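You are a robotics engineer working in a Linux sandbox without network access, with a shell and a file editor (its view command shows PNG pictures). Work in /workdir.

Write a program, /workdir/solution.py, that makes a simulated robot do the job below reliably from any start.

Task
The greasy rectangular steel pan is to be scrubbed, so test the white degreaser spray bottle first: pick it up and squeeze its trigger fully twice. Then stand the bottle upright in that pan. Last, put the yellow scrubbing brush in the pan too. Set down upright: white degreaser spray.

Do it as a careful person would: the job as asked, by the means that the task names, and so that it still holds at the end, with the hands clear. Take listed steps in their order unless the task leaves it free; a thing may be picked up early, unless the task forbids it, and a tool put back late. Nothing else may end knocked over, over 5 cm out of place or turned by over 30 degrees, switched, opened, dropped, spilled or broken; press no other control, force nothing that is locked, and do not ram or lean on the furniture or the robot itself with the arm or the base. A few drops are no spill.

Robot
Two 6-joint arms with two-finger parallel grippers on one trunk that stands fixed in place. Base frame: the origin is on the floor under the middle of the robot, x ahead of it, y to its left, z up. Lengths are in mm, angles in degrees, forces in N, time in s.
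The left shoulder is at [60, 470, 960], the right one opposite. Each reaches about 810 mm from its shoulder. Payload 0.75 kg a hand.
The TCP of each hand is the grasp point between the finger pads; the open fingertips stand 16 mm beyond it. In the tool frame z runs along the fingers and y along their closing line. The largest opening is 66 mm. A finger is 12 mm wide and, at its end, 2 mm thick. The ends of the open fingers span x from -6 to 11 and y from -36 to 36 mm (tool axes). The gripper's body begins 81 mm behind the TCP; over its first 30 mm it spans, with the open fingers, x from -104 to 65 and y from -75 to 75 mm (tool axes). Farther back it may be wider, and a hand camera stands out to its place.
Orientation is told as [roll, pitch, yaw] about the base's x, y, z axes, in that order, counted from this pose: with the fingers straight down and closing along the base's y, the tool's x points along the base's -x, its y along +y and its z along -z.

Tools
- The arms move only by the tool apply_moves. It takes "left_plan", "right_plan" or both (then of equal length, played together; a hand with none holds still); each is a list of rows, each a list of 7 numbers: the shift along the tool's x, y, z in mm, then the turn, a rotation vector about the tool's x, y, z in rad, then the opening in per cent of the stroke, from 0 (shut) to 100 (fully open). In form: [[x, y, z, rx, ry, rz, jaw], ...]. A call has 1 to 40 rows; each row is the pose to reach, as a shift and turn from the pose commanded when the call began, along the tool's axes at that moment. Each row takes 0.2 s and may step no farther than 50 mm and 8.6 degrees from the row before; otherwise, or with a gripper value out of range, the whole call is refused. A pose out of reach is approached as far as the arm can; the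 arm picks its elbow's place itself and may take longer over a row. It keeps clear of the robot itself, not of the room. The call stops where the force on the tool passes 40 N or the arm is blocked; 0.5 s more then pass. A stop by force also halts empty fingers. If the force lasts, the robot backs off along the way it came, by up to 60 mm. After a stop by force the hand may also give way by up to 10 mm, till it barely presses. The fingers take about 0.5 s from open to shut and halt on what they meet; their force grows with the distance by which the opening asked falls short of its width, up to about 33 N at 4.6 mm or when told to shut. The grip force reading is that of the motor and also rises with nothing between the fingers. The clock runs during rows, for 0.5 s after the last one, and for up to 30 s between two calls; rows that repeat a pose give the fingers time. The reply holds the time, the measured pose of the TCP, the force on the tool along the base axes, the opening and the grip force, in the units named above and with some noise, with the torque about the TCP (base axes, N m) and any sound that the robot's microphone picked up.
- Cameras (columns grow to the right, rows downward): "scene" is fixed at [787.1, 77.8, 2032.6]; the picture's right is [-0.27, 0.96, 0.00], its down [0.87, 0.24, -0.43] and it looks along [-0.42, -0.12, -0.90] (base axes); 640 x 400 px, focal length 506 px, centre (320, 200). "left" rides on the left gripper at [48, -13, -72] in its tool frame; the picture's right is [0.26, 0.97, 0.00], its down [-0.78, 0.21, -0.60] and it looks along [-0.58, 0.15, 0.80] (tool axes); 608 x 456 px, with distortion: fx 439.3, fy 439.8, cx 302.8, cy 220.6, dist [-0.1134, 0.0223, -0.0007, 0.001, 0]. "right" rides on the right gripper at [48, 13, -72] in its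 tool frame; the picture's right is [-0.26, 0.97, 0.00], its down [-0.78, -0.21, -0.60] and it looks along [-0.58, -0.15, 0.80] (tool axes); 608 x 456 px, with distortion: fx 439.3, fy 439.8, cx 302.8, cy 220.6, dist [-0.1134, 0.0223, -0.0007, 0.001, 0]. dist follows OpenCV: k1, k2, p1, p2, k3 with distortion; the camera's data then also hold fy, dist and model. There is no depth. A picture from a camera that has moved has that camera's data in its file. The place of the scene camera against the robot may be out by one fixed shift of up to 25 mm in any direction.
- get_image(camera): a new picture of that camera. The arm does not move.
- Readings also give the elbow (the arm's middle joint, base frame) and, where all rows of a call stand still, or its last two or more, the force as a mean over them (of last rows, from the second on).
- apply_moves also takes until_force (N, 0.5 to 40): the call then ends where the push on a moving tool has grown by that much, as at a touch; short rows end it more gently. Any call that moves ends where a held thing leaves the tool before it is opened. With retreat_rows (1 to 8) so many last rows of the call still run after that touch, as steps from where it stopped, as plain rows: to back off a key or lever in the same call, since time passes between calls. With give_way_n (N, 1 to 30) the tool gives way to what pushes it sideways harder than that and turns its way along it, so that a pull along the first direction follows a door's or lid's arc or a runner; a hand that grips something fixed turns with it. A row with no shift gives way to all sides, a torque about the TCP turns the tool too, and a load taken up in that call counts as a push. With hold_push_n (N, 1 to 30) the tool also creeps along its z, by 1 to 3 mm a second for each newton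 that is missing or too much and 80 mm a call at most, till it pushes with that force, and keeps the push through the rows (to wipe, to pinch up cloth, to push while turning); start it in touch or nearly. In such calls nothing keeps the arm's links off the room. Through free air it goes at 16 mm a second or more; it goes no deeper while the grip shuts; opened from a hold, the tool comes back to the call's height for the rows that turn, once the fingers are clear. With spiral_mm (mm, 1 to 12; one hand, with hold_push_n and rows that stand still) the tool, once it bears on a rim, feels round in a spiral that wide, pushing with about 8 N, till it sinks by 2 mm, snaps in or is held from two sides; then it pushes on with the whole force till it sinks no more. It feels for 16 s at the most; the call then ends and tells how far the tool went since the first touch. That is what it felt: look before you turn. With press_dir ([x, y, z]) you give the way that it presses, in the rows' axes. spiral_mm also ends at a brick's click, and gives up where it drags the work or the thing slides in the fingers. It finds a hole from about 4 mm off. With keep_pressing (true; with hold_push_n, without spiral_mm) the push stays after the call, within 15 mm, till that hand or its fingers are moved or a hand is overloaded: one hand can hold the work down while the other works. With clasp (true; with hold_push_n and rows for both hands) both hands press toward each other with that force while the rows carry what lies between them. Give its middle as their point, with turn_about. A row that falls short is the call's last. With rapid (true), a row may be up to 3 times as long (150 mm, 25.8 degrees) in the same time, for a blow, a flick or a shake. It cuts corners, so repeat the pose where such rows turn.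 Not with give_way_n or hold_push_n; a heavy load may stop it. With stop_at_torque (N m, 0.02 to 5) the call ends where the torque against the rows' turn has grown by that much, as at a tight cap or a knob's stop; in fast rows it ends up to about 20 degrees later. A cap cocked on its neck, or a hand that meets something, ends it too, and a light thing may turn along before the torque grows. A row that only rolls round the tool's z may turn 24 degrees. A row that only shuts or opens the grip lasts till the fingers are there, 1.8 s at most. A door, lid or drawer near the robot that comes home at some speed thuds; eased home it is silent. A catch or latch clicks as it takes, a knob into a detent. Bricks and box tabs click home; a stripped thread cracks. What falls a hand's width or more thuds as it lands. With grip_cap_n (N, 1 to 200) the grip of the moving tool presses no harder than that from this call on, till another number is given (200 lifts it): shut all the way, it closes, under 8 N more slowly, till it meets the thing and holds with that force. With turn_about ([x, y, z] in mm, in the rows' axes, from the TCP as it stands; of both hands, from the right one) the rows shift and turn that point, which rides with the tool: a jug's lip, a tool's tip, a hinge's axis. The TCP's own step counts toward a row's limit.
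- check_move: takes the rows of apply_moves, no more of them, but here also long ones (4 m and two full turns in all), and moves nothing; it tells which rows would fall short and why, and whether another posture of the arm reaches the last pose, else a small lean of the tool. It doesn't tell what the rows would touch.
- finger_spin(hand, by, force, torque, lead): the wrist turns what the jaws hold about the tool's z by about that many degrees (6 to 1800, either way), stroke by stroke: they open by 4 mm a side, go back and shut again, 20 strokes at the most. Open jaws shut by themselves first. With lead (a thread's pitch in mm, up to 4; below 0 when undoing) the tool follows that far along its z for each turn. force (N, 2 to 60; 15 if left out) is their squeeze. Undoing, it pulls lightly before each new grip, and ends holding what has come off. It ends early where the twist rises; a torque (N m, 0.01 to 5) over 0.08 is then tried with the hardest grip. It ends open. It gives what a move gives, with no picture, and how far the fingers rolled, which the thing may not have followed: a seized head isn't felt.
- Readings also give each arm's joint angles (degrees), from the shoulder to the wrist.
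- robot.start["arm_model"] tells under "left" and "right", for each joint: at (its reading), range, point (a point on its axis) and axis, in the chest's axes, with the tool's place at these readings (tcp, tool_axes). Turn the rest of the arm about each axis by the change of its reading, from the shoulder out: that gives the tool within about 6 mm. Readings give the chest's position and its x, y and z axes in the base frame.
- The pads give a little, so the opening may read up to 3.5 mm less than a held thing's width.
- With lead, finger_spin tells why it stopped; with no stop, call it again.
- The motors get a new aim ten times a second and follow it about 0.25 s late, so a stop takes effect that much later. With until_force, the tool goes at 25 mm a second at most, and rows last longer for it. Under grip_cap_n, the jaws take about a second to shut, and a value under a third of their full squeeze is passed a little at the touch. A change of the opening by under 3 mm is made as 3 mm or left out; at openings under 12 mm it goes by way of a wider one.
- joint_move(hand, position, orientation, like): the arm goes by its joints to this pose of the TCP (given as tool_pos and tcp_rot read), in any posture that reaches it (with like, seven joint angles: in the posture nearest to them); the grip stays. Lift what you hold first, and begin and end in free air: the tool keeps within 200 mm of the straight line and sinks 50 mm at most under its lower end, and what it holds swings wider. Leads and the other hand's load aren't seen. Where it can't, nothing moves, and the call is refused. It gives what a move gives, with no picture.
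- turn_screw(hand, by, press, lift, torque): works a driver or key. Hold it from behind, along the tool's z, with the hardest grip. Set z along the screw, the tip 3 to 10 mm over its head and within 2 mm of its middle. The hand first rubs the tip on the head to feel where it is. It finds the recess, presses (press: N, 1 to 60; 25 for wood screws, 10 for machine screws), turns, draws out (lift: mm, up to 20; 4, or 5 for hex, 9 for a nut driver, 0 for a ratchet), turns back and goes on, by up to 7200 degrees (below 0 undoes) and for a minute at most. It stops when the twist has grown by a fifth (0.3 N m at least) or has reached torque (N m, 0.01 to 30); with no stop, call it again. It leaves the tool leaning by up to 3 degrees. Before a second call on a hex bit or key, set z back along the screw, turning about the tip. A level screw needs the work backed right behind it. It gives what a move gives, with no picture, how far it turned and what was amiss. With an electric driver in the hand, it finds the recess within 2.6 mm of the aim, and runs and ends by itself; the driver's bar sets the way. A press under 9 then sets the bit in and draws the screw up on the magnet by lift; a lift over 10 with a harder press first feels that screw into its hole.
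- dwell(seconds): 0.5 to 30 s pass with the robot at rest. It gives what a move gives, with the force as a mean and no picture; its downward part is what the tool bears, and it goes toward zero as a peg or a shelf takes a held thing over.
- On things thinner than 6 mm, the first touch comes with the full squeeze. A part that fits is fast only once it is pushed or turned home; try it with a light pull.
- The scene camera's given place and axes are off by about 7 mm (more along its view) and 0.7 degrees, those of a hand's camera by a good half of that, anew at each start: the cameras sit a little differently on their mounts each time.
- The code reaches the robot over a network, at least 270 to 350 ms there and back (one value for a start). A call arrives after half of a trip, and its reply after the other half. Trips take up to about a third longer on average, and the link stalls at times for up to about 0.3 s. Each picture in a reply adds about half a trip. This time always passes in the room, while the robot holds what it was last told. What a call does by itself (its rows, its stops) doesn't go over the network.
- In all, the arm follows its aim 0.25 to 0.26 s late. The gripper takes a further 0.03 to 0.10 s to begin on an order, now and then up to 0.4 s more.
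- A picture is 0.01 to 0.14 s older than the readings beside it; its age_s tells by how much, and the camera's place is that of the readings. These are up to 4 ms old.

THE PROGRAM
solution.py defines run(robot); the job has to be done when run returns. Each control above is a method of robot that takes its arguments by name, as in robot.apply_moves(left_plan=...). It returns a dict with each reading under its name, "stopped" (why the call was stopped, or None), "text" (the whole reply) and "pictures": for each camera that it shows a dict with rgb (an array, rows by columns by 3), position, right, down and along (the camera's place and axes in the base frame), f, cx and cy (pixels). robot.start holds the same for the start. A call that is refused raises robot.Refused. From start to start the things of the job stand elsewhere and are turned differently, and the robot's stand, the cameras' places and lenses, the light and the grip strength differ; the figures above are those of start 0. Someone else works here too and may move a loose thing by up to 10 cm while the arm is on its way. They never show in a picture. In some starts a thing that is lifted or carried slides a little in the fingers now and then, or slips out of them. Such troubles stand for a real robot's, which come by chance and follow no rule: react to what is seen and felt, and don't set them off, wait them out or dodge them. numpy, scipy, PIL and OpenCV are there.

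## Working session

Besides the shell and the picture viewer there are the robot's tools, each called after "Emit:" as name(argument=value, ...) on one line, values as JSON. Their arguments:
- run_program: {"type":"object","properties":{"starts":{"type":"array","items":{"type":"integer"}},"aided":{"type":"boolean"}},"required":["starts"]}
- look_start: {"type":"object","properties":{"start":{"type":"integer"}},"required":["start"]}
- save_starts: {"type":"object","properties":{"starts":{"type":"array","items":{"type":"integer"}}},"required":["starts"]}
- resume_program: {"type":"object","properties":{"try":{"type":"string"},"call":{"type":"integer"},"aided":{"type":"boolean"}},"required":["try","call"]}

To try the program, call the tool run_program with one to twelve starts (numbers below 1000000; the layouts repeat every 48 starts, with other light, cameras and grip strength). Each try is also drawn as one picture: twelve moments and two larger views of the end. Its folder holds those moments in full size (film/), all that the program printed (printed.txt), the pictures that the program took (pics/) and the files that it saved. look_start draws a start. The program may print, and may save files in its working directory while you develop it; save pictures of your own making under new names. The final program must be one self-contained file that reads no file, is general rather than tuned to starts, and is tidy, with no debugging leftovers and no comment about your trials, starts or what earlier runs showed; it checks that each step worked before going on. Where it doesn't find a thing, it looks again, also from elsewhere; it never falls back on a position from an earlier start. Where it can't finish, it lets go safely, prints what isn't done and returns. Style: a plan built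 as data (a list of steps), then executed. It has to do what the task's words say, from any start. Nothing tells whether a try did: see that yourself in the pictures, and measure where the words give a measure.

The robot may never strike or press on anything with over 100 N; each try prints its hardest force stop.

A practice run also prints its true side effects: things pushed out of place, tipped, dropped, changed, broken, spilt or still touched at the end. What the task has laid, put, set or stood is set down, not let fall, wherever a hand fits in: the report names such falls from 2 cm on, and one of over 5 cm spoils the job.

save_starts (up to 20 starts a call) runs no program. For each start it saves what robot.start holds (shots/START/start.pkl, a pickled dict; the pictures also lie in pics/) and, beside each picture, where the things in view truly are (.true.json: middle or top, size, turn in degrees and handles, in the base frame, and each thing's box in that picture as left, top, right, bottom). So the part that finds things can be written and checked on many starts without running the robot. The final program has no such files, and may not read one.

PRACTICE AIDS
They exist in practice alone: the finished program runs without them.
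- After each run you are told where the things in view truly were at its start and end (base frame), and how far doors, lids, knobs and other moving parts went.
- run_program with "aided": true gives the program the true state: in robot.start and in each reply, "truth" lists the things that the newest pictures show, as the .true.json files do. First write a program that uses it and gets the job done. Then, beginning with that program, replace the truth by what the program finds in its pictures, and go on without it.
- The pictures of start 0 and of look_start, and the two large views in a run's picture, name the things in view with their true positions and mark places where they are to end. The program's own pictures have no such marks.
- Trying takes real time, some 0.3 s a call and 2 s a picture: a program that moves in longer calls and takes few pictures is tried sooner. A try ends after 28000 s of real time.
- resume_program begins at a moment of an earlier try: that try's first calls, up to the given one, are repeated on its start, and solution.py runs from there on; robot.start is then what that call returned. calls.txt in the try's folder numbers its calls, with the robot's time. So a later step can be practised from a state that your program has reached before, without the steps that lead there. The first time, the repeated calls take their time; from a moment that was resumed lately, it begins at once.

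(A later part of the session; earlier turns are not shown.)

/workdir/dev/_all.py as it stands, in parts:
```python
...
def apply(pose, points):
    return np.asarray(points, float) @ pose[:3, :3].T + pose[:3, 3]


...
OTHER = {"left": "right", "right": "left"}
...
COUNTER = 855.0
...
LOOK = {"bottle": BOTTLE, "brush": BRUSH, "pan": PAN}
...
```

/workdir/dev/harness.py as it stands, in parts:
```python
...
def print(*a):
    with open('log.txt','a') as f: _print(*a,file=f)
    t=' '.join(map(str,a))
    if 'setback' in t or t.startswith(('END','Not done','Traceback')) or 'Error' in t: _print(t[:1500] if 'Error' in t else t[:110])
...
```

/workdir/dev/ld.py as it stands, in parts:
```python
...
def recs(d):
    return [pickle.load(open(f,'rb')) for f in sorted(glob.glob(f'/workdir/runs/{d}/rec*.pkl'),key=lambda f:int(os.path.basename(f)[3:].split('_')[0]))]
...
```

Emit:
run_program(starts=[8018,8016,8023,7018,8026,8027,8028,8029,8030,8031,8032,8033], aided=true)

```text
start 8018: the program ran to its end; ended at 473 s after 237 calls; force stops 0; side effects: none; picture: runs/051_start8018/film.png
truly, at the start (base frame, mm): white degreaser spray middle [427.0, -38.0, 1010.0], turned -140.0 degrees; degreaser trigger middle [453.0, -16.0, 1120.0], turned to -0.0 degrees (shut 0.0, open 22.0); gastro pan top [404.0, 328.0, 859.0], turned -16.0 degrees; scrubbing brush middle [320.0, -192.0, 897.0], turned 176.0 degrees; steam pan middle [404.0, 328.0, 905.0], turned -16.0 degrees; baked-on ramekin middle [549.0, -450.0, 878.0], turned -90.0 degrees
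truly, at the end (base frame, mm): white degreaser spray middle [476.0, 267.0, 1014.0], turned 158.0 degrees; gastro pan top [404.0, 328.0, 859.0], turned -16.0 degrees; scrubbing brush middle [378.0, 376.0, 901.0], turned -3.0 degrees; steam pan middle [404.0, 328.0, 905.0], turned -16.0 degrees
truly, parts that move: degreaser trigger turns from 0 (shut) to 22 (open) degrees: -0 at the start, -0 to 22 on the way, -0 at the end; sanitiser pump slides from 0 (shut) to 20 (open) mm: -0 at the start, -0 to -0 on the way, -0 at the end; utensil drawer slides from 0 (shut) to 400 (open) mm: 0 at the start, 0 to 0 on the way, 0 at the end; towel drawer slides from 0 (shut) to 400 (open) mm: 0 at the start, 0 to 0 on the way, 0 at the end; dish soap pump slides from 0 (shut) to 20 (open) mm: -0 at the start, -0 to -0 on the way, -0 at the end
slide bottle 5 0
slide bottle 1 0
END calls 237 pics 75 t 472.1 cpu 57

start 8016: the program ran to its end; ended at 306 s after 149 calls; force stops 0; side effects: none; picture: runs/051_start8016/film.png
truly, at the start (base frame, mm): white degreaser spray middle [590.0, -339.0, 1010.0], turned 122.0 degrees; degreaser trigger middle [608.0, -367.0, 1120.0], turned to -0.0 degrees (shut 0.0, open 22.0); gastro pan top [430.0, 70.0, 859.0], turned -146.0 degrees; scrubbing brush middle [424.0, -193.0, 897.0], turned 2.0 degrees; steam pan middle [430.0, 70.0, 905.0], turned -146.0 degrees; sponge middle [700.0, 455.0, 871.0]
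truly, at the end (base frame, mm): white degreaser spray middle [514.0, 75.0, 1014.0], turned -172.0 degrees; degreaser trigger middle [547.0, 79.0, 1124.0], turned to -0.0 degrees (shut 0.0, open 22.0); gastro pan top [430.0, 70.0, 859.0], turned -146.0 degrees; scrubbing brush middle [383.0, 85.0, 901.0], turned 50.0 degrees; steam pan middle [430.0, 70.0, 905.0], turned -146.0 degrees
truly, parts that move: degreaser trigger turns from 0 (shut) to 22 (open) degrees: -0 at the start, -0 to 22 on the way, -0 at the end; sanitiser pump slides from 0 (shut) to 20 (open) mm: -0 at the start, -0 to -0 on the way, -0 at the end; dish soap pump slides from 0 (shut) to 20 (open) mm: -0 at the start, -0 to -0 on the way, -0 at the end; utensil drawer slides from 0 (shut) to 400 (open) mm: 0 at the start, 0 to 0 on the way, 0 at the end
END calls 149 pics 50 t 305.0 cpu 35

start 8023: the program ran to its end; ended at 348 s after 166 calls; force stops 0; side effects: none; picture: runs/051_start8023/film.png
truly, at the start (base frame, mm): white degreaser spray middle [561.0, -135.0, 1010.0], turned -23.0 degrees; degreaser trigger middle [530.0, -121.0, 1120.0], turned to -0.0 degrees (shut 0.0, open 22.0); gastro pan top [371.0, 182.0, 859.0], turned 87.0 degrees; scrubbing brush middle [337.0, -120.0, 897.0], turned 110.0 degrees; steam pan middle [371.0, 182.0, 905.0], turned 87.0 degrees; baked-on ramekin middle [580.0, -515.0, 878.0], turned -90.0 degrees
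truly, at the end (base frame, mm): white degreaser spray middle [403.0, 82.0, 1014.0], turned 11.0 degrees; degreaser trigger middle [370.0, 76.0, 1124.0], turned to -0.0 degrees (shut 0.0, open 22.0); gastro pan top [371.0, 182.0, 859.0], turned 87.0 degrees; scrubbing brush middle [333.0, 198.0, 901.0], turned 72.0 degrees; steam pan middle [371.0, 182.0, 905.0], turned 87.0 degrees
truly, parts that move: degreaser trigger turns from 0 (shut) to 22 (open) degrees: -0 at the start, -0 to 22 on the way, -0 at the end; sanitiser pump slides from 0 (shut) to 20 (open) mm: -0 at the start, -0 to -0 on the way, -0 at the end; utensil drawer slides from 0 (shut) to 400 (open) mm: 0 at the start, 0 to 0 on the way, 0 at the end; dish soap pump slides from 0 (shut) to 20 (open) mm: -0 at the start, -0 to -0 on the way, -0 at the end; towel drawer slides from 0 (shut) to 400 (open) mm: 0 at the start, 0 to 0 on the way, 0 at the end
slide bottle 5 0
END calls 166 pics 53 t 347.7 cpu 40

start 7018: the program ran to its end; ended at 441 s after 208 calls; force stops 0; side effects: none; picture: runs/051_start7018/film.png
truly, at the start (base frame, mm): white degreaser spray middle [621.0, -172.0, 1010.0], turned 137.0 degrees; degreaser trigger middle [646.0, -194.0, 1120.0], turned to -0.0 degrees (shut 0.0, open 22.0); gastro pan top [484.0, 181.0, 859.0], turned -85.0 degrees; scrubbing brush middle [447.0, -236.0, 897.0], turned 105.0 degrees; steam pan middle [484.0, 181.0, 905.0], turned -85.0 degrees; baked-on ramekin middle [580.0, -572.0, 878.0], turned -90.0 degrees
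truly, at the end (base frame, mm): white degreaser spray middle [449.0, 96.0, 1014.0], turned 141.0 degrees; degreaser trigger middle [475.0, 75.0, 1124.0], turned to -0.0 degrees (shut 0.0, open 22.0); scrubbing brush middle [522.0, 210.0, 901.0], turned -69.0 degrees; steam pan middle [484.0, 181.0, 905.0], turned -85.0 degrees
truly, parts that move: degreaser trigger turns from 0 (shut) to 22 (open) degrees: -0 at the start, -0 to 22 on the way, -0 at the end; sanitiser pump slides from 0 (shut) to 20 (open) mm: -0 at the start, -0 to -0 on the way, -0 at the end; dish soap pump slides from 0 (shut) to 20 (open) mm: -0 at the start, -0 to -0 on the way, -0 at the end; utensil drawer slides from 0 (shut) to 400 (open) mm: 0 at the start, 0 to 0 on the way, 0 at the end
slide bottle 5 0
slide brush 7 16
  setback: the brush has turned in the fingers
END calls 208 pics 66 t 439.8 cpu 46

start 8026: the program ran to its end; ended at 444 s after 215 calls; force stops 0; side effects: none; picture: runs/051_start8026/film.png
truly, at the start (base frame, mm): white degreaser spray middle [621.0, -171.0, 1010.0], turned 138.0 degrees; degreaser trigger middle [646.0, -194.0, 1120.0], turned to -0.0 degrees (shut 0.0, open 22.0); gastro pan top [484.0, 181.0, 859.0], turned -85.0 degrees; scrubbing brush middle [447.0, -236.0, 897.0], turned 105.0 degrees; steam pan middle [484.0, 181.0, 905.0], turned -85.0 degrees; baked-on ramekin middle [580.0, -572.0, 878.0], turned -90.0 degrees
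truly, at the end (base frame, mm): white degreaser spray middle [432.0, 81.0, 1014.0], turned 125.0 degrees; degreaser trigger middle [452.0, 53.0, 1124.0], turned to -0.0 degrees (shut 0.0, open 22.0); scrubbing brush middle [484.0, 239.0, 901.0], turned -21.0 degrees; steam pan middle [484.0, 181.0, 905.0], turned -85.0 degrees
truly, parts that move: degreaser trigger turns from 0 (shut) to 22 (open) degrees: -0 at the start, -0 to 22 on the way, -0 at the end; sanitiser pump slides from 0 (shut) to 20 (open) mm: -0 at the start, -0 to -0 on the way, -0 at the end; dish soap pump slides from 0 (shut) to 20 (open) mm: -0 at the start, -0 to -0 on the way, -0 at the end; utensil drawer slides from 0 (shut) to 400 (open) mm: 0 at the start, 0 to 0 on the way, 0 at the end
  setback: a pose is out of the right arm's reach
slide brush 7 15
  setback: the brush has turned in the fingers
slide brush 4 14
  setback: the brush has turned in the fingers
END calls 215 pics 69 t 443.6 cpu 54

start 8027: the program ran to its end; ended at 653 s after 308 calls; force stops 1, the hardest at 41 N; side effects: none; picture: runs/051_start8027/film.png
truly, at the start (base frame, mm): white degreaser spray middle [574.0, -139.0, 1010.0], turned -55.0 degrees; degreaser trigger middle [555.0, -111.0, 1120.0], turned to -0.0 degrees (shut 0.0, open 22.0); gastro pan top [481.0, 151.0, 859.0], turned -154.0 degrees; scrubbing brush middle [371.0, -221.0, 897.0], turned 88.0 degrees; steam pan middle [481.0, 151.0, 905.0], turned -154.0 degrees
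truly, at the end (base frame, mm): white degreaser spray middle [420.0, 93.0, 1014.0], turned -64.0 degrees; degreaser trigger middle [405.0, 124.0, 1124.0], turned to -0.0 degrees (shut 0.0, open 22.0); gastro pan top [481.0, 151.0, 859.0], turned -154.0 degrees; scrubbing brush middle [356.0, -284.0, 881.0], turned 76.0 degrees; steam pan middle [481.0, 151.0, 905.0], turned -154.0 degrees
truly, parts that move: degreaser trigger turns from 0 (shut) to 22 (open) degrees: -0 at the start, -0 to 22 on the way, -0 at the end; sanitiser pump slides from 0 (shut) to 20 (open) mm: -0 at the start, -0 to -0 on the way, -0 at the end; utensil drawer slides from 0 (shut) to 400 (open) mm: 0 at the start, 0 to 0 on the way, 0 at the end; dish soap pump slides from 0 (shut) to 20 (open) mm: -0 at the start, -0 to -0 on the way, -0 at the end; towel drawer slides from 0 (shut) to 400 (open) mm: 0 at the start, 0 to 0 on the way, 0 at the end
slide bottle 5 0
  setback: the brush has been moved
  setback: a move was stopped: stopped (right hand): the force on the tool passed its limit at 41 N (the readi
  setback: the right hand's camera doesn't see the brush
  setback: not seen: brush
  setback: not seen: brush
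  setback: not seen: brush
  setback: not seen: brush
  setback: not seen: brush
  setback: not seen: brush
Not done: find the pan, the bottle and the brush; pick up the brush; put the brush in the pan; take the hands 
END calls 308 pics 107 t 650.8 cpu 242

start 8028: the program ran to its end; ended at 611 s after 305 calls; force stops 7, the hardest at 40 N; side effects: none; picture: runs/051_start8028/film.png
truly, at the start (base frame, mm): white degreaser spray middle [543.0, -191.0, 1010.0], turned -24.0 degrees; degreaser trigger middle [512.0, -177.0, 1120.0], turned to -0.0 degrees (shut 0.0, open 22.0); gastro pan top [435.0, 106.0, 859.0], turned -154.0 degrees; scrubbing brush middle [444.0, -433.0, 897.0], turned 159.0 degrees; steam pan middle [435.0, 106.0, 905.0], turned -154.0 degrees; sponge middle [700.0, 455.0, 871.0]
truly, at the end (base frame, mm): white degreaser spray middle [383.0, 50.0, 1014.0], turned -26.0 degrees; degreaser trigger middle [353.0, 65.0, 1124.0], turned to -0.0 degrees (shut 0.0, open 22.0); gastro pan top [435.0, 106.0, 859.0], turned -154.0 degrees; scrubbing brush middle [503.0, 143.0, 901.0], turned 133.0 degrees; steam pan middle [435.0, 106.0, 905.0], turned -154.0 degrees
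truly, parts that move: degreaser trigger turns from 0 (shut) to 22 (open) degrees: -0 at the start, -0 to 22 on the way, -0 at the end; dish soap pump slides from 0 (shut) to 20 (open) mm: -0 at the start, -0 to -0 on the way, -0 at the end; sanitiser pump slides from 0 (shut) to 20 (open) mm: -0 at the start, -0 to -0 on the way, -0 at the end; utensil drawer slides from 0 (shut) to 400 (open) mm: 0 at the start, 0 to 0 on the way, 0 at the end
slide bottle 1 0
  setback: a move was stopped: stopped in row 5 (left hand): the force on the tool passed its limit at 40 N (t
  setback: the brush has been moved
  setback: a move was stopped: stopped in row 4 (left hand): the force on the tool passed its limit at 40 N (t
  setback: a move was stopped: stopped in row 4 (left hand): the force on the tool passed its limit at 40 N (t
  setback: a move was stopped: stopped in row 5 (left hand): the force on the tool passed its limit at 40 N (t
  setback: a move was stopped: stopped in row 4 (left hand): the force on the tool passed its limit at 40 N (t
  setback: a move was stopped: stopped in row 4 (left hand): the force on the tool passed its limit at 40 N (t
  setback: a move was stopped: stopped in row 3 (left hand): the force on the tool passed its limit at 40 N (t
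END calls 305 pics 86 t 610.5 cpu 66

start 8029: the program ran to its end; ended at 451 s after 223 calls; force stops 0; side effects: none; picture: runs/051_start8029/film.png
truly, at the start (base frame, mm): white degreaser spray middle [528.0, -306.0, 1010.0], turned 37.0 degrees; degreaser trigger middle [501.0, -326.0, 1120.0], turned to -0.0 degrees (shut 0.0, open 22.0); gastro pan top [444.0, 103.0, 859.0], turned -5.0 degrees; scrubbing brush middle [356.0, -273.0, 897.0], turned 131.0 degrees; steam pan middle [444.0, 103.0, 905.0], turned -5.0 degrees; sponge middle [750.0, 505.0, 871.0]; baked-on ramekin middle [556.0, -650.0, 878.0], turned -90.0 degrees
truly, at the end (base frame, mm): white degreaser spray middle [509.0, 36.0, 1014.0], turned -56.0 degrees; degreaser trigger middle [490.0, 64.0, 1124.0], turned to -0.0 degrees (shut 0.0, open 22.0); gastro pan top [444.0, 103.0, 859.0], turned -5.0 degrees; scrubbing brush middle [376.0, 90.0, 901.0], turned -109.0 degrees; steam pan middle [444.0, 103.0, 905.0], turned -5.0 degrees
truly, parts that move: degreaser trigger turns from 0 (shut) to 22 (open) degrees: -0 at the start, -0 to 22 on the way, -0 at the end; utensil drawer slides from 0 (shut) to 400 (open) mm: 0 at the start, 0 to 0 on the way, 0 at the end; sanitiser pump slides from 0 (shut) to 20 (open) mm: -0 at the start, -0 to -0 on the way, -0 at the end; dish soap pump slides from 0 (shut) to 20 (open) mm: -0 at the start, -0 to -0 on the way, -0 at the end; towel drawer slides from 0 (shut) to 400 (open) mm: 0 at the start, 0 to 0 on the way, 0 at the end
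END calls 223 pics 68 t 450.3 cpu 50

start 8030: the program ran to its end; ended at 305 s after 152 calls; force stops 0; side effects: none; picture: runs/051_start8030/film.png
truly, at the start (base frame, mm): white degreaser spray middle [529.0, -296.0, 1010.0], turned -54.0 degrees; degreaser trigger middle [509.0, -269.0, 1120.0], turned to -0.0 degrees (shut 0.0, open 22.0); gastro pan top [389.0, 77.0, 859.0], turned 90.0 degrees; scrubbing brush middle [329.0, -266.0, 897.0], turned -59.0 degrees; steam pan middle [389.0, 77.0, 905.0], turned 90.0 degrees; sponge middle [700.0, 505.0, 871.0]; carrot end middle [592.0, -125.0, 863.0], turned -10.0 degrees; carrot end middle [632.0, -140.0, 863.0], turned -90.0 degrees
truly, at the end (base frame, mm): white degreaser spray middle [319.0, 161.0, 1014.0], turned -61.0 degrees; degreaser trigger middle [302.0, 191.0, 1124.0], turned to -0.0 degrees (shut 0.0, open 22.0); gastro pan top [389.0, 77.0, 859.0], turned 90.0 degrees; scrubbing brush middle [368.0, 14.0, 901.0], turned -148.0 degrees; steam pan middle [389.0, 77.0, 905.0], turned 90.0 degrees; baked-on ramekin middle [487.0, -650.0, 878.0], turned -90.0 degrees
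truly, parts that move: degreaser trigger turns from 0 (shut) to 22 (open) degrees: -0 at the start, -0 to 22 on the way, -0 at the end; sanitiser pump slides from 0 (shut) to 20 (open) mm: -0 at the start, -0 to -0 on the way, -0 at the end; utensil drawer slides from 0 (shut) to 400 (open) mm: 0 at the start, 0 to 0 on the way, 0 at the end; dish soap pump slides from 0 (shut) to 20 (open) mm: -0 at the start, -0 to -0 on the way, -0 at the end; towel drawer slides from 0 (shut) to 400 (open) mm: 0 at the start, 0 to 0 on the way, 0 at the end
END calls 152 pics 51 t 303.9 cpu 33

start 8031: the program ran to its end; ended at 456 s after 231 calls; force stops 0; side effects: none; picture: runs/051_start8031/film.png
truly, at the start (base frame, mm): white degreaser spray middle [626.0, -151.0, 1010.0], turned -31.0 degrees; degreaser trigger middle [598.0, -133.0, 1120.0], turned to -0.0 degrees (shut 0.0, open 22.0); gastro pan top [504.0, 126.0, 859.0], turned -81.0 degrees; scrubbing brush middle [380.0, -351.0, 897.0], turned 25.0 degrees; steam pan middle [504.0, 126.0, 905.0], turned -81.0 degrees
truly, at the end (base frame, mm): white degreaser spray middle [465.0, 40.0, 1014.0], turned -81.0 degrees; scrubbing brush middle [546.0, 136.0, 901.0], turned -65.0 degrees; steam pan middle [504.0, 126.0, 905.0], turned -81.0 degrees
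truly, parts that move: degreaser trigger turns from 0 (shut) to 22 (open) degrees: -0 at the start, -0 to 22 on the way, -0 at the end; sanitiser pump slides from 0 (shut) to 20 (open) mm: -0 at the start, -0 to -0 on the way, -0 at the end; dish soap pump slides from 0 (shut) to 20 (open) mm: -0 at the start, -0 to -0 on the way, -0 at the end; utensil drawer slides from 0 (shut) to 400 (open) mm: 0 at the start, 0 to 0 on the way, 0 at the end; towel drawer slides from 0 (shut) to 400 (open) mm: 0 at the start, 0 to 0 on the way, 0 at the end
slide bottle 6 0
slide bottle 5 0
END calls 231 pics 74 t 455.2 cpu 52

start 8032: the program ran to its end; ended at 316 s after 159 calls; force stops 0; side effects: none; picture: runs/051_start8032/film.png
truly, at the start (base frame, mm): white degreaser spray middle [601.0, -289.0, 1010.0], turned -17.0 degrees; degreaser trigger middle [569.0, -280.0, 1120.0], turned to -0.0 degrees (shut 0.0, open 22.0); gastro pan top [433.0, 65.0, 859.0], turned -85.0 degrees; scrubbing brush middle [363.0, -207.0, 897.0], turned 24.0 degrees; steam pan middle [433.0, 65.0, 905.0], turned -85.0 degrees; baked-on ramekin middle [541.0, -700.0, 878.0], turned -90.0 degrees; sponge middle [750.0, 455.0, 871.0]
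truly, at the end (base frame, mm): white degreaser spray middle [358.0, 125.0, 1014.0], turned 39.0 degrees; degreaser trigger middle [332.0, 104.0, 1124.0], turned to -0.0 degrees (shut 0.0, open 22.0); gastro pan top [433.0, 65.0, 859.0], turned -85.0 degrees; scrubbing brush middle [414.0, 6.0, 901.0], turned 53.0 degrees; steam pan middle [433.0, 65.0, 905.0], turned -85.0 degrees
truly, parts that move: degreaser trigger turns from 0 (shut) to 22 (open) degrees: -0 at the start, -0 to 22 on the way, -0 at the end; sanitiser pump slides from 0 (shut) to 20 (open) mm: -0 at the start, -0 to -0 on the way, -0 at the end; utensil drawer slides from 0 (shut) to 400 (open) mm: 0 at the start, 0 to 0 on the way, 0 at the end; dish soap pump slides from 0 (shut) to 20 (open) mm: -0 at the start, -0 to -0 on the way, -0 at the end
END calls 159 pics 53 t 315.5 cpu 37

start 8033: the program ran to its end; ended at 393 s after 192 calls; force stops 0; side effects: none; picture: runs/051_start8033/film.png
truly, at the start (base frame, mm): white degreaser spray middle [611.0, -370.0, 1010.0], turned 15.0 degrees; degreaser trigger middle [578.0, -379.0, 1120.0], turned to -0.0 degrees (shut 0.0, open 22.0); gastro pan top [414.0, 101.0, 859.0], turned -160.0 degrees; scrubbing brush middle [383.0, -452.0, 897.0], turned 178.0 degrees; steam pan middle [414.0, 101.0, 905.0], turned -160.0 degrees; sponge middle [700.0, 505.0, 871.0]
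truly, at the end (base frame, mm): white degreaser spray middle [480.0, 75.0, 1014.0], turned 133.0 degrees; degreaser trigger middle [503.0, 51.0, 1124.0], turned to -0.0 degrees (shut 0.0, open 22.0); gastro pan top [414.0, 101.0, 859.0], turned -160.0 degrees; scrubbing brush middle [338.0, 73.0, 901.0], turned -68.0 degrees; steam pan middle [414.0, 101.0, 905.0], turned -160.0 degrees
truly, parts that move: degreaser trigger turns from 0 (shut) to 22 (open) degrees: -0 at the start, -0 to 22 on the way, -0 at the end; sanitiser pump slides from 0 (shut) to 20 (open) mm: -0 at the start, -0 to -0 on the way, -0 at the end; utensil drawer slides from 0 (shut) to 400 (open) mm: 0 at the start, 0 to 0 on the way, 0 at the end; dish soap pump slides from 0 (shut) to 20 (open) mm: -0 at the start, -0 to -0 on the way, -0 at the end
END calls 192 pics 64 t 392.2 cpu 54
```

```bash
cd /workdir/dev; grep -A26 "^pick up the brush" ../runs/051_start8027/log.txt | head -34 | cut -c1-230; echo; grep -A200 "^pick up the brush" ../runs/051_start8028/log.txt | grep -v "brushlook\|heard: click" | cut -c1-210 | head -75
```

```text
pick up the brush
   [106 t205] pick right brush bearing 0 dip 60
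   [109 t211] #42 survey bottle [412.  88. 859.] 116 err [-11.2   1. ] brush [ 361. -224.  855.] 88 err [-10.3  -3.1] pan [471. 152. 855.] 27 err [-10.2   0.8]
   [110 t211] #43 r brush sc 0.89 seen 0.59 col 0.78 d [ 17.9 -11.   -9.5] dyaw -1 tilt 2.8 tcp [-83.1  15.1 150.2]
   [112 t215] #44 r brush sc 0.45 seen 0.41 col 1.00 d [ 41.4  -9.6 -69.4] dyaw -2 tilt 2.5 tcp [-82.2  44.5 209.1]
   [113 t215] #45 survey bottle [412.  88. 859.] 116 err [-11.2   1. ] brush [ 361. -224.  855.] 88 err [-25.3  81.9] pan [471. 152. 855.] 27 err [-10.2   0.8]
   [116 t222] #46 survey bottle [412.  88. 859.] 116 err [-11.2   1. ] brush [ 376. -310.  855.] 86 err [-10.   -3.6] pan [471. 152. 855.] 27 err [-10.2   0.8]
  setback: the brush has been moved
   [117 t222] #47 survey bottle [412.  88. 859.] 116 err [-11.2   1. ] brush [ 376. -310.  855.] 86 err [-10.   -3.6] pan [471. 152. 855.] 27 err [-10.2   0.8]
pick up the brush
   [117 t222] pick right brush bearing 0 dip 60
   [119 t228] TEXT joint_move ['stopped (right hand): the force on the tool passed its limit at 41 N (the readings are from after the stop); the commanded pose is now the measured one']
  setback: a move was stopped: stopped (right hand): the force on the tool passed its limit at 41 N (the readings are from after the stop); the commanded pose is now the measured one
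   [122 t233] #48 survey bottle [412.  88. 859.] 116 err [-11.2   1. ] brush [ 378. -284.  855.] 88 err [-10.1  -3.9] pan [471. 152. 855.] 27 err [-10.2   0.8]
pick up the brush
   [122 t233] pick right brush bearing 0 dip 88
   [126 t240] #49 survey bottle [412.  88. 859.] 116 err [-11.2   1. ] brush [ 378. -284.  855.] 88 err [-10.1  -3.9] pan [471. 152. 855.] 27 err [-10.1   0.8]
   [127 t240] #50 r brush sc 0.47 seen 0.42 col 0.90 d [-45.3 -11.4 -28. ] dyaw 4 tilt 1.2 tcp [-35.  -39.5 203.1]
   [129 t246] #51 r brush sc 0.29 seen 0.40 col 1.00 d [-41.5   0.    7.4] dyaw -3 tilt 4.2 tcp [-27.5 -48.1 190.3]
   [130 t246] #52 r brush sc 0.43 seen 0.43 col 1.00 d [-55.1   8.7 -21.2] dyaw -15 tilt 2.6 tcp [-19.2 -63.2 221. ]
  setback: the right hand's camera doesn't see the brush
   [134 t256] #53 survey bottle [412.  88. 859.] 116 err [-11.2   1. ] brush MISSING pan [471. 152. 855.] 27 err [-10.1   0.8]
find the pan, the bottle and the brush
   [135 t256] #54 survey bottle [412.  88. 859.] 116 err [-11.2   1. ] brush MISSING pan [471. 152. 855.] 27 err [-10.2   0.8]
   [162 t322] #61 survey bottle [412.  88. 859.] 116 err [-11.2   1. ] brush MISSING pan [471. 152. 855.] 27 err [-10.1   0.8]
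  setback: not seen: brush
   [163 t322] #62 survey bottle [412.  88. 859.] 116 err [-11.2   1. ] brush MISSING pan [471. 152. 855.] 27 err [-10.1   0.8]
find the pan, the bottle and the brush
   [164 t322] #63 survey bottle [412.  88. 859.] 116 err [-11.2   1. ] brush MISSING pan [471. 152. 855.] 27 err [-10.2   0.8]
   [191 t387] #70 survey bottle [412.  88. 859.] 116 err [-11.2   1. ] brush MISSING pan [471. 152. 855.] 27 err [-10.2   0.8]
  setback: not seen: brush
   [192 t387] #71 survey bottle [412.  88. 859.] 116 err [-11.2   1. ] brush MISSING pan [471. 152. 855.] 27 err [-10.2   0.8]
find the pan, the bottle and the brush
   [193 t387] #72 survey bottle [412.  88. 859.] 116 err [-11.2   1. ] brush MISSING pan [471. 152. 855.] 27 err [-10.2   0.8]

pick up the brush
   [127 t281] pick right brush bearing 180 dip 60
   [130 t288] #43 survey bottle [372.  39. 859.] 151 err [-16.8  -8.3] brush [ 423. -443.  855.] 158 err [-21.   -9.7] pan [416. 103. 855.] 26 err [-19.   -3.4]
   [131 t288] #44 r brush sc 0.81 seen 0.49 col 1.00 d [-17.4  -1.7 -13.1] dyaw -3 tilt 2.3 tcp [ 63.1  -7.4 156.7]
   [133 t292] #45 r brush sc 0.90 seen 0.60 col 0.99 d [ 1.7 -1.8  0.1] dyaw -3 tilt 3.8 tcp [ 84.6   0.4 137.4]
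   [135 t296] #46 r brush sc 0.89 seen 0.59 col 0.99 d [-2.3  3.   1.3] dyaw -0 tilt 3.6 tcp [ 75.3   1.8 142.7]
   [137 t300] #47 r brush sc 0.82 seen 0.42 col 1.00 d [0.3 1.4 2.7] dyaw -0 tilt 3.5 tcp [ 27.4   0.6 112.3]
   [139 t304] #48 r brush sc 0.65 seen 0.43 col 0.93 d [ 0.2 -1.4  1.8] dyaw -0 tilt 3.1 tcp [-3.5 -1.  68.4]
   [145 t313] picked right brush open 22.3 grip [-5.1 -1.6 69.4] bias [22.6  2.1 -3.8] true [ 445. -438.  988.] yaw 157 tilt 1
put the brush in the pan
   [148 t324] carried to [ 310.8 -124.3  910.4] yaw 150 err 1.4 open 22.3 q [ 66.  14.  91. -29.  77. 104.]
   [157 t340] touch -2.3 xy [2.1 1.6] open 21.8 true [ 309. -110.  855.] yaw 154 tilt 0
pick up the brush
   [166 t357] pick left brush bearing 180 dip 48
   [166 t357] route left 2 legs
   [173 t367] #54 survey bottle [372.  39. 859.] 151 err [-16.8  -8.3] brush [ 350. -158.  855.] 155 err [-22.   -6.3] pan [416. 103. 855.] 26 err [-19.   -3.4]
  setback: the brush has been moved
   [173 t367] route left 2 legs
   [180 t379] #55 survey bottle [372.  39. 859.] 151 err [-16.8  -8.3] brush [ 358. -163.  855.] 154 err [-21.4  -6.1] pan [416. 103. 855.] 26 err [-19.   -3.4]
pick up the brush
   [180 t379] pick right brush bearing 180 dip 74
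   [185 t388] #56 survey bottle [372.  39. 859.] 151 err [-16.8  -8.3] brush [ 358. -163.  855.] 154 err [-20.8  -6.2] pan [416. 103. 855.] 26 err [-19.   -3.4]
   [186 t388] #57 r brush sc 0.86 seen 0.66 col 1.00 d [  1.6 -10.4  -5.5] dyaw -4 tilt 4.2 tcp [ 71.   -2.8 162.5]
   [188 t392] #58 r brush sc 0.89 seen 0.65 col 1.00 d [-0.2  1.8  0.9] dyaw -4 tilt 3.5 tcp [ 63.8   5.4 154.3]
   [190 t395] #59 r brush sc 0.88 seen 0.63 col 1.00 d [-3.   2.6  1.4] dyaw 0 tilt 3.4 tcp [ 54.4   0.3 161.9]
   [192 t399] #60 r brush sc 0.81 seen 0.53 col 1.00 d [ 6.2 -0.7  0.4] dyaw -1 tilt 3.5 tcp [ 22.4   2.8 121.1]
   [194 t403] #61 r brush sc 0.73 seen 0.44 col 1.00 d [-2.7  3.   3.9] dyaw -0 tilt 2.8 tcp [-8.8  1.4 65.5]
   [201 t414] picked right brush open 21.8 grip [-5.7  0.2 69.2] bias [24.6 -1.6 -2.5] true [ 377. -158.  989.] yaw 154 tilt 0
put the brush in the pan
   [201 t414] route right 2 legs
   [205 t423] carried to [ 310.8 -125.5  911. ] yaw 150 err 1.6 open 21.8 q [ 59.  14.  87. -13.  79.  92.]
   [214 t439] touch -1.4 xy [0.7 1.5] open 21.8 true [ 307. -114.  855.] yaw 155 tilt 0
pick up the brush
   [223 t456] pick left brush bearing 180 dip 60
   [223 t456] route left 2 legs
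   [230 t465] #67 survey bottle [372.  39. 859.] 151 err [-16.8  -8.3] brush [ 282. -123.  855.] 153 err [-23.6  -5.1] pan [416. 103. 855.] 26 err [-19.   -3.4]
   [231 t465] #68 l brush sc 0.89 seen 0.71 col 0.91 d [17.5 -1.7 -0.5] dyaw -1 tilt 1.0 tcp [ 89.1   0.  147.6]
   [233 t470] #69 l brush sc 0.88 seen 0.65 col 1.00 d [-3.5  2.2  0.1] dyaw -0 tilt 1.8 tcp [ 70.1  -0.  144.3]
   [236 t475] #70 l brush sc 0.88 seen 0.66 col 0.97 d [-0.9 -0.4 -0.4] dyaw -0 tilt 2.1 tcp [ 77.8   0.8 139.9]
   [238 t478] #71 l brush sc 0.81 seen 0.49 col 1.00 d [ 5.5  0.8 -2.8] dyaw -0 tilt 1.2 tcp [ 35.1   4.8 120.4]
   [240 t483] #72 l brush sc 0.60 seen 0.33 col 1.00 d [-4.2  3.5 -0.3] dyaw 0 tilt 1.4 tcp [-10.3  -0.1  70.3]
   [245 t488] TEXT apply_moves ['stopped in row 4 (left hand): the force on the tool passed its limit at 40 N (the readings are from after the stop); the commanded pose is now the measured one']
  setback: a move was stopped: stopped in row 4 (left hand): the force on the tool passed its limit at 40 N (the readings are from after the stop); the commanded pose is now the measured one
   [246 t491] #74 survey bottle [372.  39. 859.] 151 err [-16.8  -8.3] pan [416. 103. 855.] 26 err [-19.   -3.4]
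put the brush in the pan
   [246 t491] route left 3 legs
   [247 t491] TEXT apply_moves ['stopped in row 4 (left hand): the force on the tool passed its limit at 40 N (the readings are from after the stop); the commanded pose is now the measured one']
  setback: a move was stopped: stopped in row 4 (left hand): the force on the tool passed its limit at 40 N (the readings are from after the stop); the commanded pose is now the measured one
   [248 t494] #75 survey bottle [372.  39. 859.] 151 err [-16.8  -8.3] pan [416. 103. 855.] 26 err [-19.   -3.4]
put the brush in the pan
   [251 t500] carried to [ 305.6 -133.2  925.1] yaw 152 err 2.8 open 21.4 q [ 74.  46.  38. -24.  70.  51.]
   [258 t513] TEXT apply_moves ['stopped in row 5 (left hand): the force on the tool passed its limit at 40 N (the readings are from after the stop); the commanded pose is now the measured one']
  setback: a move was stopped: stopped in row 5 (left hand): the force on the tool passed its limit at 40 N (the readings are from after the stop); the commanded pose is now the measured one
   [259 t514] #77 survey bottle [372.  39. 859.] 151 err [-16.8  -8.3] pan [416. 103. 855.] 26 err [-19.   -3.4]
put the brush in the pan
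   [259 t514] route left 3 legs
   [260 t514] TEXT apply_moves ['stopped in row 4 (left hand): the force on the tool passed its limit at 40 N (the readings are from after the stop); the commanded pose is now the measured one']
  setback: a move was stopped: stopped in row 4 (left hand): the force on the tool passed its limit at 40 N (the readings are from after the stop); the commanded pose is now the measured one
   [261 t518] #78 survey bottle [368.  41. 859.] 153 err [-20.6  -6. ] pan [416. 103. 855.] 26 err [-19.   -3.4]
put the brush in the pan
   [261 t518] route left 3 legs
   [262 t518] TEXT apply_moves ['stopped in row 4 (left hand): the force on the tool passed its limit at 40 N (the readings are from after the stop); the commanded pose is now the measured one']
  setback: a move was stopped: stopped in row 4 (left hand): the force on the tool passed its limit at 40 N (the readings are from after the stop); the commanded pose is now the measured one
   [263 t521] #79 survey bottle [368.  41. 859.] 153 err [-20.6  -5.9] pan [416. 103. 855.] 26 err [-19.   -3.4]
put the brush in the pan
   [266 t526] carried to [ 305.  -132.6  920.9] yaw 152 err 2.0 open 21.2 q [ 74.  46.  39. -25.  70.  51.]
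   [272 t537] TEXT apply_moves ['stopped in row 3 (left hand): the force on the tool passed its limit at 40 N (the readings are from after the stop); the commanded pose is now the measured one']
  setback: a move was stopped: stopped in row 3 (left hand): the force on the tool passed its limit at 40 N (the readings are from after the stop); the commanded pose is now the measured one
   [273 t539] #81 survey bottle [368.  41. 859.] 154 err [-20.6  -5.8] pan [416. 103. 855.] 26 err [-19.   -3.4]
put the brush in the pan
   [273 t539] route left 3 legs
   [279 t564] carried to [510.3 133.8 993.8] yaw 131 err 1.9 open 21.2 q [ 34.  22.  65.   7.  64. -16.]
   [280 t564] #83 survey bottle [368.  41. 859.] 154 err [-20.6  -5.8] pan [416. 103. 855.] 26 err [-19.1  -3.2]
   [280 t564] over pan sc 0.84 seen 0.32 bias [13.5  1.8 -0.4] believed [ 85.5  -9.2 139.2] true [511. 139. 993.] yaw 132 tilt 1 inpan [-82.8   3.7 138. ]
   [296 t594] touch -0.2 xy [ 1. -1.] open 21.2 true [504. 142. 859.] yaw 132 tilt 0 inpan [-77.8  -2.1   4. ]
```

View /workdir/runs/051_start8027/film.png

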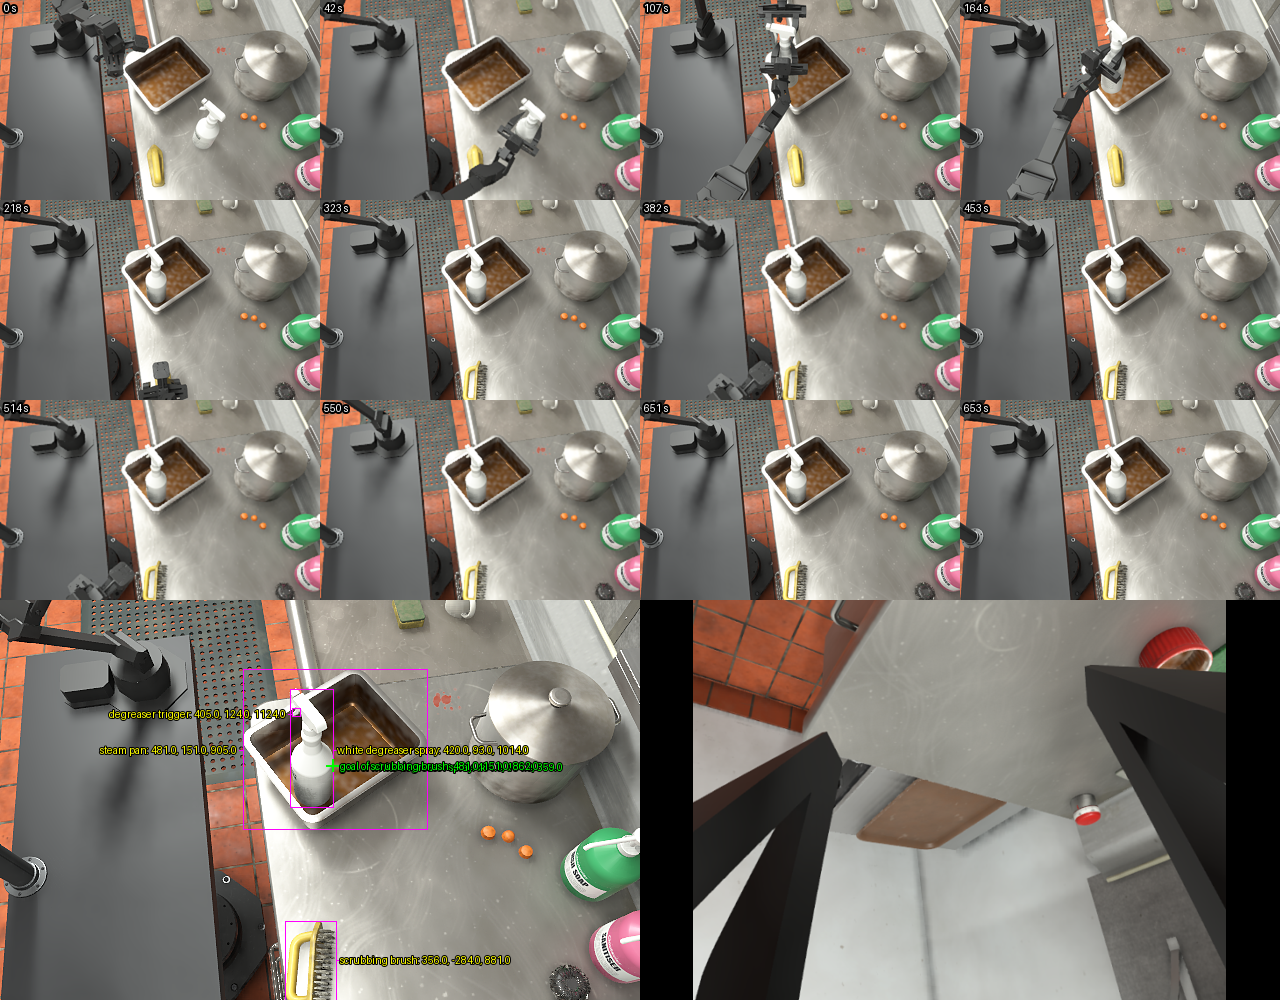

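```bash
cd /workdir/dev; sed -n 141,160p src/h_plans.py; sed -n 268,390p src/h_plans.py; cat > t_sight.py <<'E'
from ld import *
np.set_printoptions(suppress=True,precision=0,linewidth=200)
D={}
for f in sorted(glob.glob('/workdir/runs/04[0-48]*/log.txt')+glob.glob('/workdir/runs/05[1-9]*/log.txt')):
    d=f.split('/')[-2]
    for k,r in enumerate(recs(d),1):
        for n,e,p,a in r['fits']:
            if p is None: continue
            held=r['held'][OTHER[r['cam']]][0]==n
            dd=apply(p,LOOK[n].middle)-apply(e,LOOK[n].middle)
            D.setdefault((n,held,a[0]),[]).append((np.linalg.norm(dd),dd[2],p[2,3]-COUNTER,d[:3]+'_'+d[9:]+'#%d'%k))
for key,v in sorted(D.items()):
    a=np.array([x[:3] for x in v]); print(key,len(v),'dist',np.percentile(a[:,0],[50,90,99]),[(round(x[0]),x[3]) for x in sorted(v)[-3:]],'dz',np.sort(a[:,1])[[0,min(1,len(a)-1),-min(2,len(a)),-1]],'z',np.sort(a[:,2])[[0,min(1,len(a)-1),-min(2,len(a)),-1]] if not key[1] else '')
E
python t_sight.py
```

```text
    def handling(self, tools, least, name, *without):
        """The cost of taking the hand through some poses at a thing, no nearer than `least` to anything else."""
        cost = max(self.effort(tool) for tool in tools)
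        if cost == np.inf:
            return cost
        around, cloud = self.around(name, *without), NARROW_CLOUD if name == "brush" else HAND_CLOUD
        gap = min(around.arm_gap(self.hand, easiest_posture(self.hand, tool), cloud) for tool in tools)
        doubt = min(self.unseen.gap(cloud, tool) for tool in tools)
        return cost + over(-gap, -28, 9) + min(over(-doubt, -15, 15), 8) if gap > least else np.inf

    def taking(self, name, pose, grip):
        stages = APPROACH[name](grip)
        cost = self.handling([pose @ stages[0], pose @ stages[-1]], -4 if name == "brush" else 6, name)
        above = over_rim(self.hand, name, pose @ grip)
        return max(cost, strain(self.hand, above)) + (name == "bottle") * laden_strain(self.hand, above)

    def putting(self, name, pose, grip, *without):
        above = over_rim(self.hand, name, pose @ grip)
        cost = self.handling([pose @ grip, above], 6, name, *without)
        if cost == np.inf or name == "bottle" and easiest_posture(self.hand, pose @ waist_approach(grip)[1]) is None:
                        found.append((cost, tuple(place), bearing, farthest_lean(self.hand, posture)))
        return sorted(found)

    def room_for(self, name, pose):
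        """The cost of a place on the counter by its nearness to the other things and to the front edge."""
        if not FREE_COUNTER[0] < pose[1, 3] < FREE_COUNTER[1]:
            return np.inf
        foot = CLOUD[name][CLOUD[name][:, 2] <= PAN_HEIGHT]
        gap = min(self.around(name, "counter").gap(foot, shifted(pose, up * UP)) for up in (0, LIFT))
        return tightness(gap, 35, 12) + over(-apply(pose, foot)[:, 0].min(), -280, 20)

    @cache
    def brush_places(self, dip):
        """(cost, the brush's pose, the points swept on the way down) in the empty pan, cheapest first."""
        found, grip = [], handle_grip(0, dip)
        cloud = np.concatenate([apply(inverse(grip), CLOUD["brush"]), NARROW_CLOUD])
        for yaw in range(0, 360, 15):
            spare = PAN_BOTTOM - np.abs(CLOUD["brush"] @ spin("z", yaw).T).max(0)[:2]
            for margin, x, y in itertools.product((22, 10), (-1, 0, 1), (-1, 0, 1)):
                offset = np.maximum(spare - margin, 0) * (x, y)
                pose = self.pan @ standing(*offset, PAN_FLOOR, yaw)
                ahead = abs(wrap(yaw_of(pose) - heading(pose[:3, 3] - shoulder(self.hand))))
                if (x or y) and ahead < (125 if dip > 80 else 80) and stretch(self.hand, pose @ grip) < 590:
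                    cost = self.putting("brush", pose, grip, "bottle") + tightness(min(spare - abs(offset)), 22, 0)
                    if cost < np.inf:
                        above = over_rim(self.hand, "brush", pose @ grip)
                        way = (blend(pose @ grip, above, share) for share in (0, 0.5, 1))
                        found.append((cost, pose, np.concatenate([apply(tool, cloud) for tool in way])))
        return sorted(found, key=lambda place: place[0])

    def brush_place(self, foot, dip):
        """(cost, the brush's pose) of the best place beside a bottle with this foot, for a grip at end 0."""
        best = (np.inf, None)
        for cost, pose, swept in self.brush_places(dip):
            if cost >= best[0]:
                break
            gap = (np.hypot(*(swept - foot)[:, :2].T) - np.interp(swept[:, 2] - foot[2], *BOTTLE_GIRTH)).min()
            best = min(best, (cost + tightness(gap, 32, 8), pose), key=lambda b: b[0])
        return best

    @cache
    def brush_grip(self, dip):
        """(cost, grip) for taking the brush from where it lies."""
        return self.brush_grip_at(self.room.pose("brush", self.hand), dip)

    def brush_grip_at(self, pose, dip):
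        return min(((self.taking("brush", pose, handle_grip(end, dip)), handle_grip(end, dip)) for end in (0, 180)),
                   key=lambda option: option[0])


class Choices:
    """Choices that weigh both hands and the steps still to come."""

    def __init__(self, room):
        self.room = room
        self.planners = {hand: Planner(room, hand) for hand in SIDE}

    def for_other(self, hand, pose):
        """A pose by one hand's readings, told by the other's."""
        return shifted(pose, self.room.bias(OTHER[hand]) - self.room.bias(hand))

    @cache
    def brush_stop(self, hand, dip, next_dip):
        """(cost, pose) for laying the brush on the counter, held at end 0, for the other hand to take."""
        giver, taker, best = self.planners[hand], self.planners[OTHER[hand]], (np.inf, None)
        for place in giver.counter_places():
            between = heading(place - shoulder(hand)) + SIDE[hand] * np.array([0, 20, 40, 60, 80, -20])
            for yaw in 15 * np.round(between / 15):
                pose = standing(*place, yaw)
                handed = self.for_other(hand, pose)
                if (stretch(hand, pose @ handle_grip(0, dip)) < 590
                        and min(stretch(taker.hand, handed @ handle_grip(end, next_dip)) for end in (0, 180)) < 590):
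                    cost = giver.room_for("brush", pose)
                    if cost < best[0]:
                        cost += giver.putting("brush", pose, handle_grip(0, dip))
                    if cost < best[0]:
                        best = min(best, (cost + taker.brush_grip_at(handed, next_dip)[0], pose), key=lambda b: b[0])
        return best

    @cache
    def brush_fetch(self, hand, dip):
        """(cost, the hand that takes it first, that grip) for getting the brush into a hand at this dip."""
        if "brush" not in self.room.poses:
            return 0.0, hand, None
        cost, grip = self.planners[hand].brush_grip(dip)
        best = (cost, hand, grip)
        for first_dip in BRUSH_DIPS[:3]:
            cost, grip = self.planners[OTHER[hand]].brush_grip(first_dip)
            if cost + SECOND_PICK < best[0]:
                cost += SECOND_PICK + self.brush_stop(OTHER[hand], first_dip, dip)[0]
                best = min(best, (cost, OTHER[hand], grip), key=lambda b: b[0])
        return best

    def brush_use(self, hand, dip, foot):
        """(cost, pose, whether in the pan) of where to lay a brush that is held at end 0: in the pan, or on the way."""
        cost, pose = self.planners[hand].brush_place(foot + self.room.bias(hand), dip)
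        best = (cost, pose, True)
        for next_dip in BRUSH_DIPS:
            cost = SECOND_PICK + self.planners[OTHER[hand]].brush_place(foot + self.room.bias(OTHER[hand]), next_dip)[0]
            if cost < best[0]:
                stop_cost, pose = self.brush_stop(hand, dip, next_dip)
                best = min(best, (cost + stop_cost, pose, False), key=lambda b: b[0])
        return best

    @cache
    def brush_way(self, x, y):
        """(cost, the hand that puts it, its dip) for getting the brush into the pan beside the bottle's foot."""
        foot = np.array([x, y, COUNTER + PAN_FLOOR])
        options = sorted((planner.brush_place(foot + self.room.bias(hand), dip)[0], hand, dip)
                         for hand, planner in self.planners.items() for dip in BRUSH_DIPS)
        best = (np.inf, None, None)
        for cost, hand, dip in options:
            if cost < best[0]:
                best = min(best, (cost + self.brush_fetch(hand, dip)[0], hand, dip), key=lambda b: b[0])
        return best

    # `lean` is the shoulder's angle of the arm that has the bottle, rounded up, and `passable` tells
    # whether it finds a way to a pose of the bottle; for later steps that is taken for granted.

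    def with_brush_room(self, hand, options, passable=anywhere):
        """The cheapest (cost, pose) of some for the bottle in the pan, with the brush's way in counted too."""
        best = (np.inf, None)
        for cost, pose in options:
('bottle', False, 10) 336 dist [2. 3. 5.] [(5, '042_4079#5'), (5, '048_8023#6'), (6, '051_8029#7')] dz [-5. -4.  3.  4.] z [-17. -15.  18.  20.]
('bottle', False, 12) 16 dist [2. 4. 4.] [(4, '040_3034#4'), (4, '040_3033#4'), (4, '040_2029#21')] dz [-3. -2.  1.  3.] z [-17. -15.  13.  15.]
('bottle', False, 20) 88 dist [2. 4. 6.] [(5, '048_8023#4'), (5, '043_6018#4'), (10, '042_4079#4')] dz [-4. -3.  4.  8.] z [-15. -14.  19.  22.]
('bottle', False, 45) 18 dist [24. 50. 52.] [(50, '040_3058#3'), (51, '040_3058#10'), (52, '040_3058#21')] dz [-16. -12.  12.  16.] z [-16. -16.  12.  16.]
('bottle', False, 60) 87 dist [21. 45. 62.] [(60, '043_6045#3'), (61, '044_6045#3'), (67, '042_4079#3')] dz [-16. -13.  21.  22.] z [-16. -14.  18.  22.]
('bottle', False, 72) 1 dist [33. 33. 33.] [(33, '042_4070#4')] dz [8. 8. 8. 8.] z [8. 8. 8. 8.]
('bottle', True, 10) 573 dist [1. 4. 8.] [(10, '041_4061#25'), (11, '043_6036#25'), (13, '043_6036#27')] dz [-10.  -5.   6.   7.] z 
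('bottle', True, 12) 16 dist [ 3.  5. 15.] [(4, '040_3034#14'), (5, '040_2029#31'), (17, '040_3038#30')] dz [-1. -1.  4. 17.] z 
('bottle', True, 20) 63 dist [2. 4. 7.] [(6, '043_6023#14'), (7, '043_6045#37'), (7, '044_7005#28')] dz [-2. -1.  3.  4.] z 
('bottle', True, 30) 7 dist [1. 4. 4.] [(2, '040_2028#37'), (4, '040_3033#25'), (4, '040_3065#25')] dz [-1. -0.  1.  1.] z 
('bottle', True, 45) 15 dist [16. 20. 21.] [(19, '040_3065#13'), (20, '040_2035#13'), (21, '040_2029#30')] dz [-12. -11.  10.  14.] z 
('bottle', True, 60) 63 dist [18. 28. 35.] [(31, '043_6032#25'), (34, '044_7005#27'), (35, '044_6045#27')] dz [-27. -23.  23.  35.] z 
('bottle', True, 65) 1 dist [4. 4. 4.] [(4, '040_3041#30')] dz [2. 2. 2. 2.] z 
('brush', False, 10) 227 dist [ 3.  6. 60.] [(61, '043_6023#40'), (64, '042_5046#41'), (76, '044_7023#40')] dz [-51. -43.   5.  10.] z [-54. -39.   9.  10.]
('brush', False, 12) 16 dist [2. 6. 7.] [(5, '040_3038#49'), (7, '040_2035#56'), (7, '040_3038#55')] dz [-2. -2.  1.  1.] z [-12.  -5.   8.  11.]
('brush', False, 20) 91 dist [ 3.  7. 76.] [(10, '043_6001#47'), (76, '044_7033#45'), (81, '051_8027#44')] dz [-69.  -4.   3.   4.] z [-77. -17.  10.  10.]
('brush', False, 45) 16 dist [14. 24. 29.] [(23, '040_2035#48'), (25, '040_3034#52'), (29, '040_3038#48')] dz [-12.  -6.  15.  18.] z [-13.  -5.   8.  12.]
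('brush', False, 60) 92 dist [15. 26. 45.] [(34, '051_8029#53'), (44, '042_4079#38'), (54, '051_8027#50')] dz [-28. -25.  19.  19.] z [-105.  -15.   11.   11.]
```

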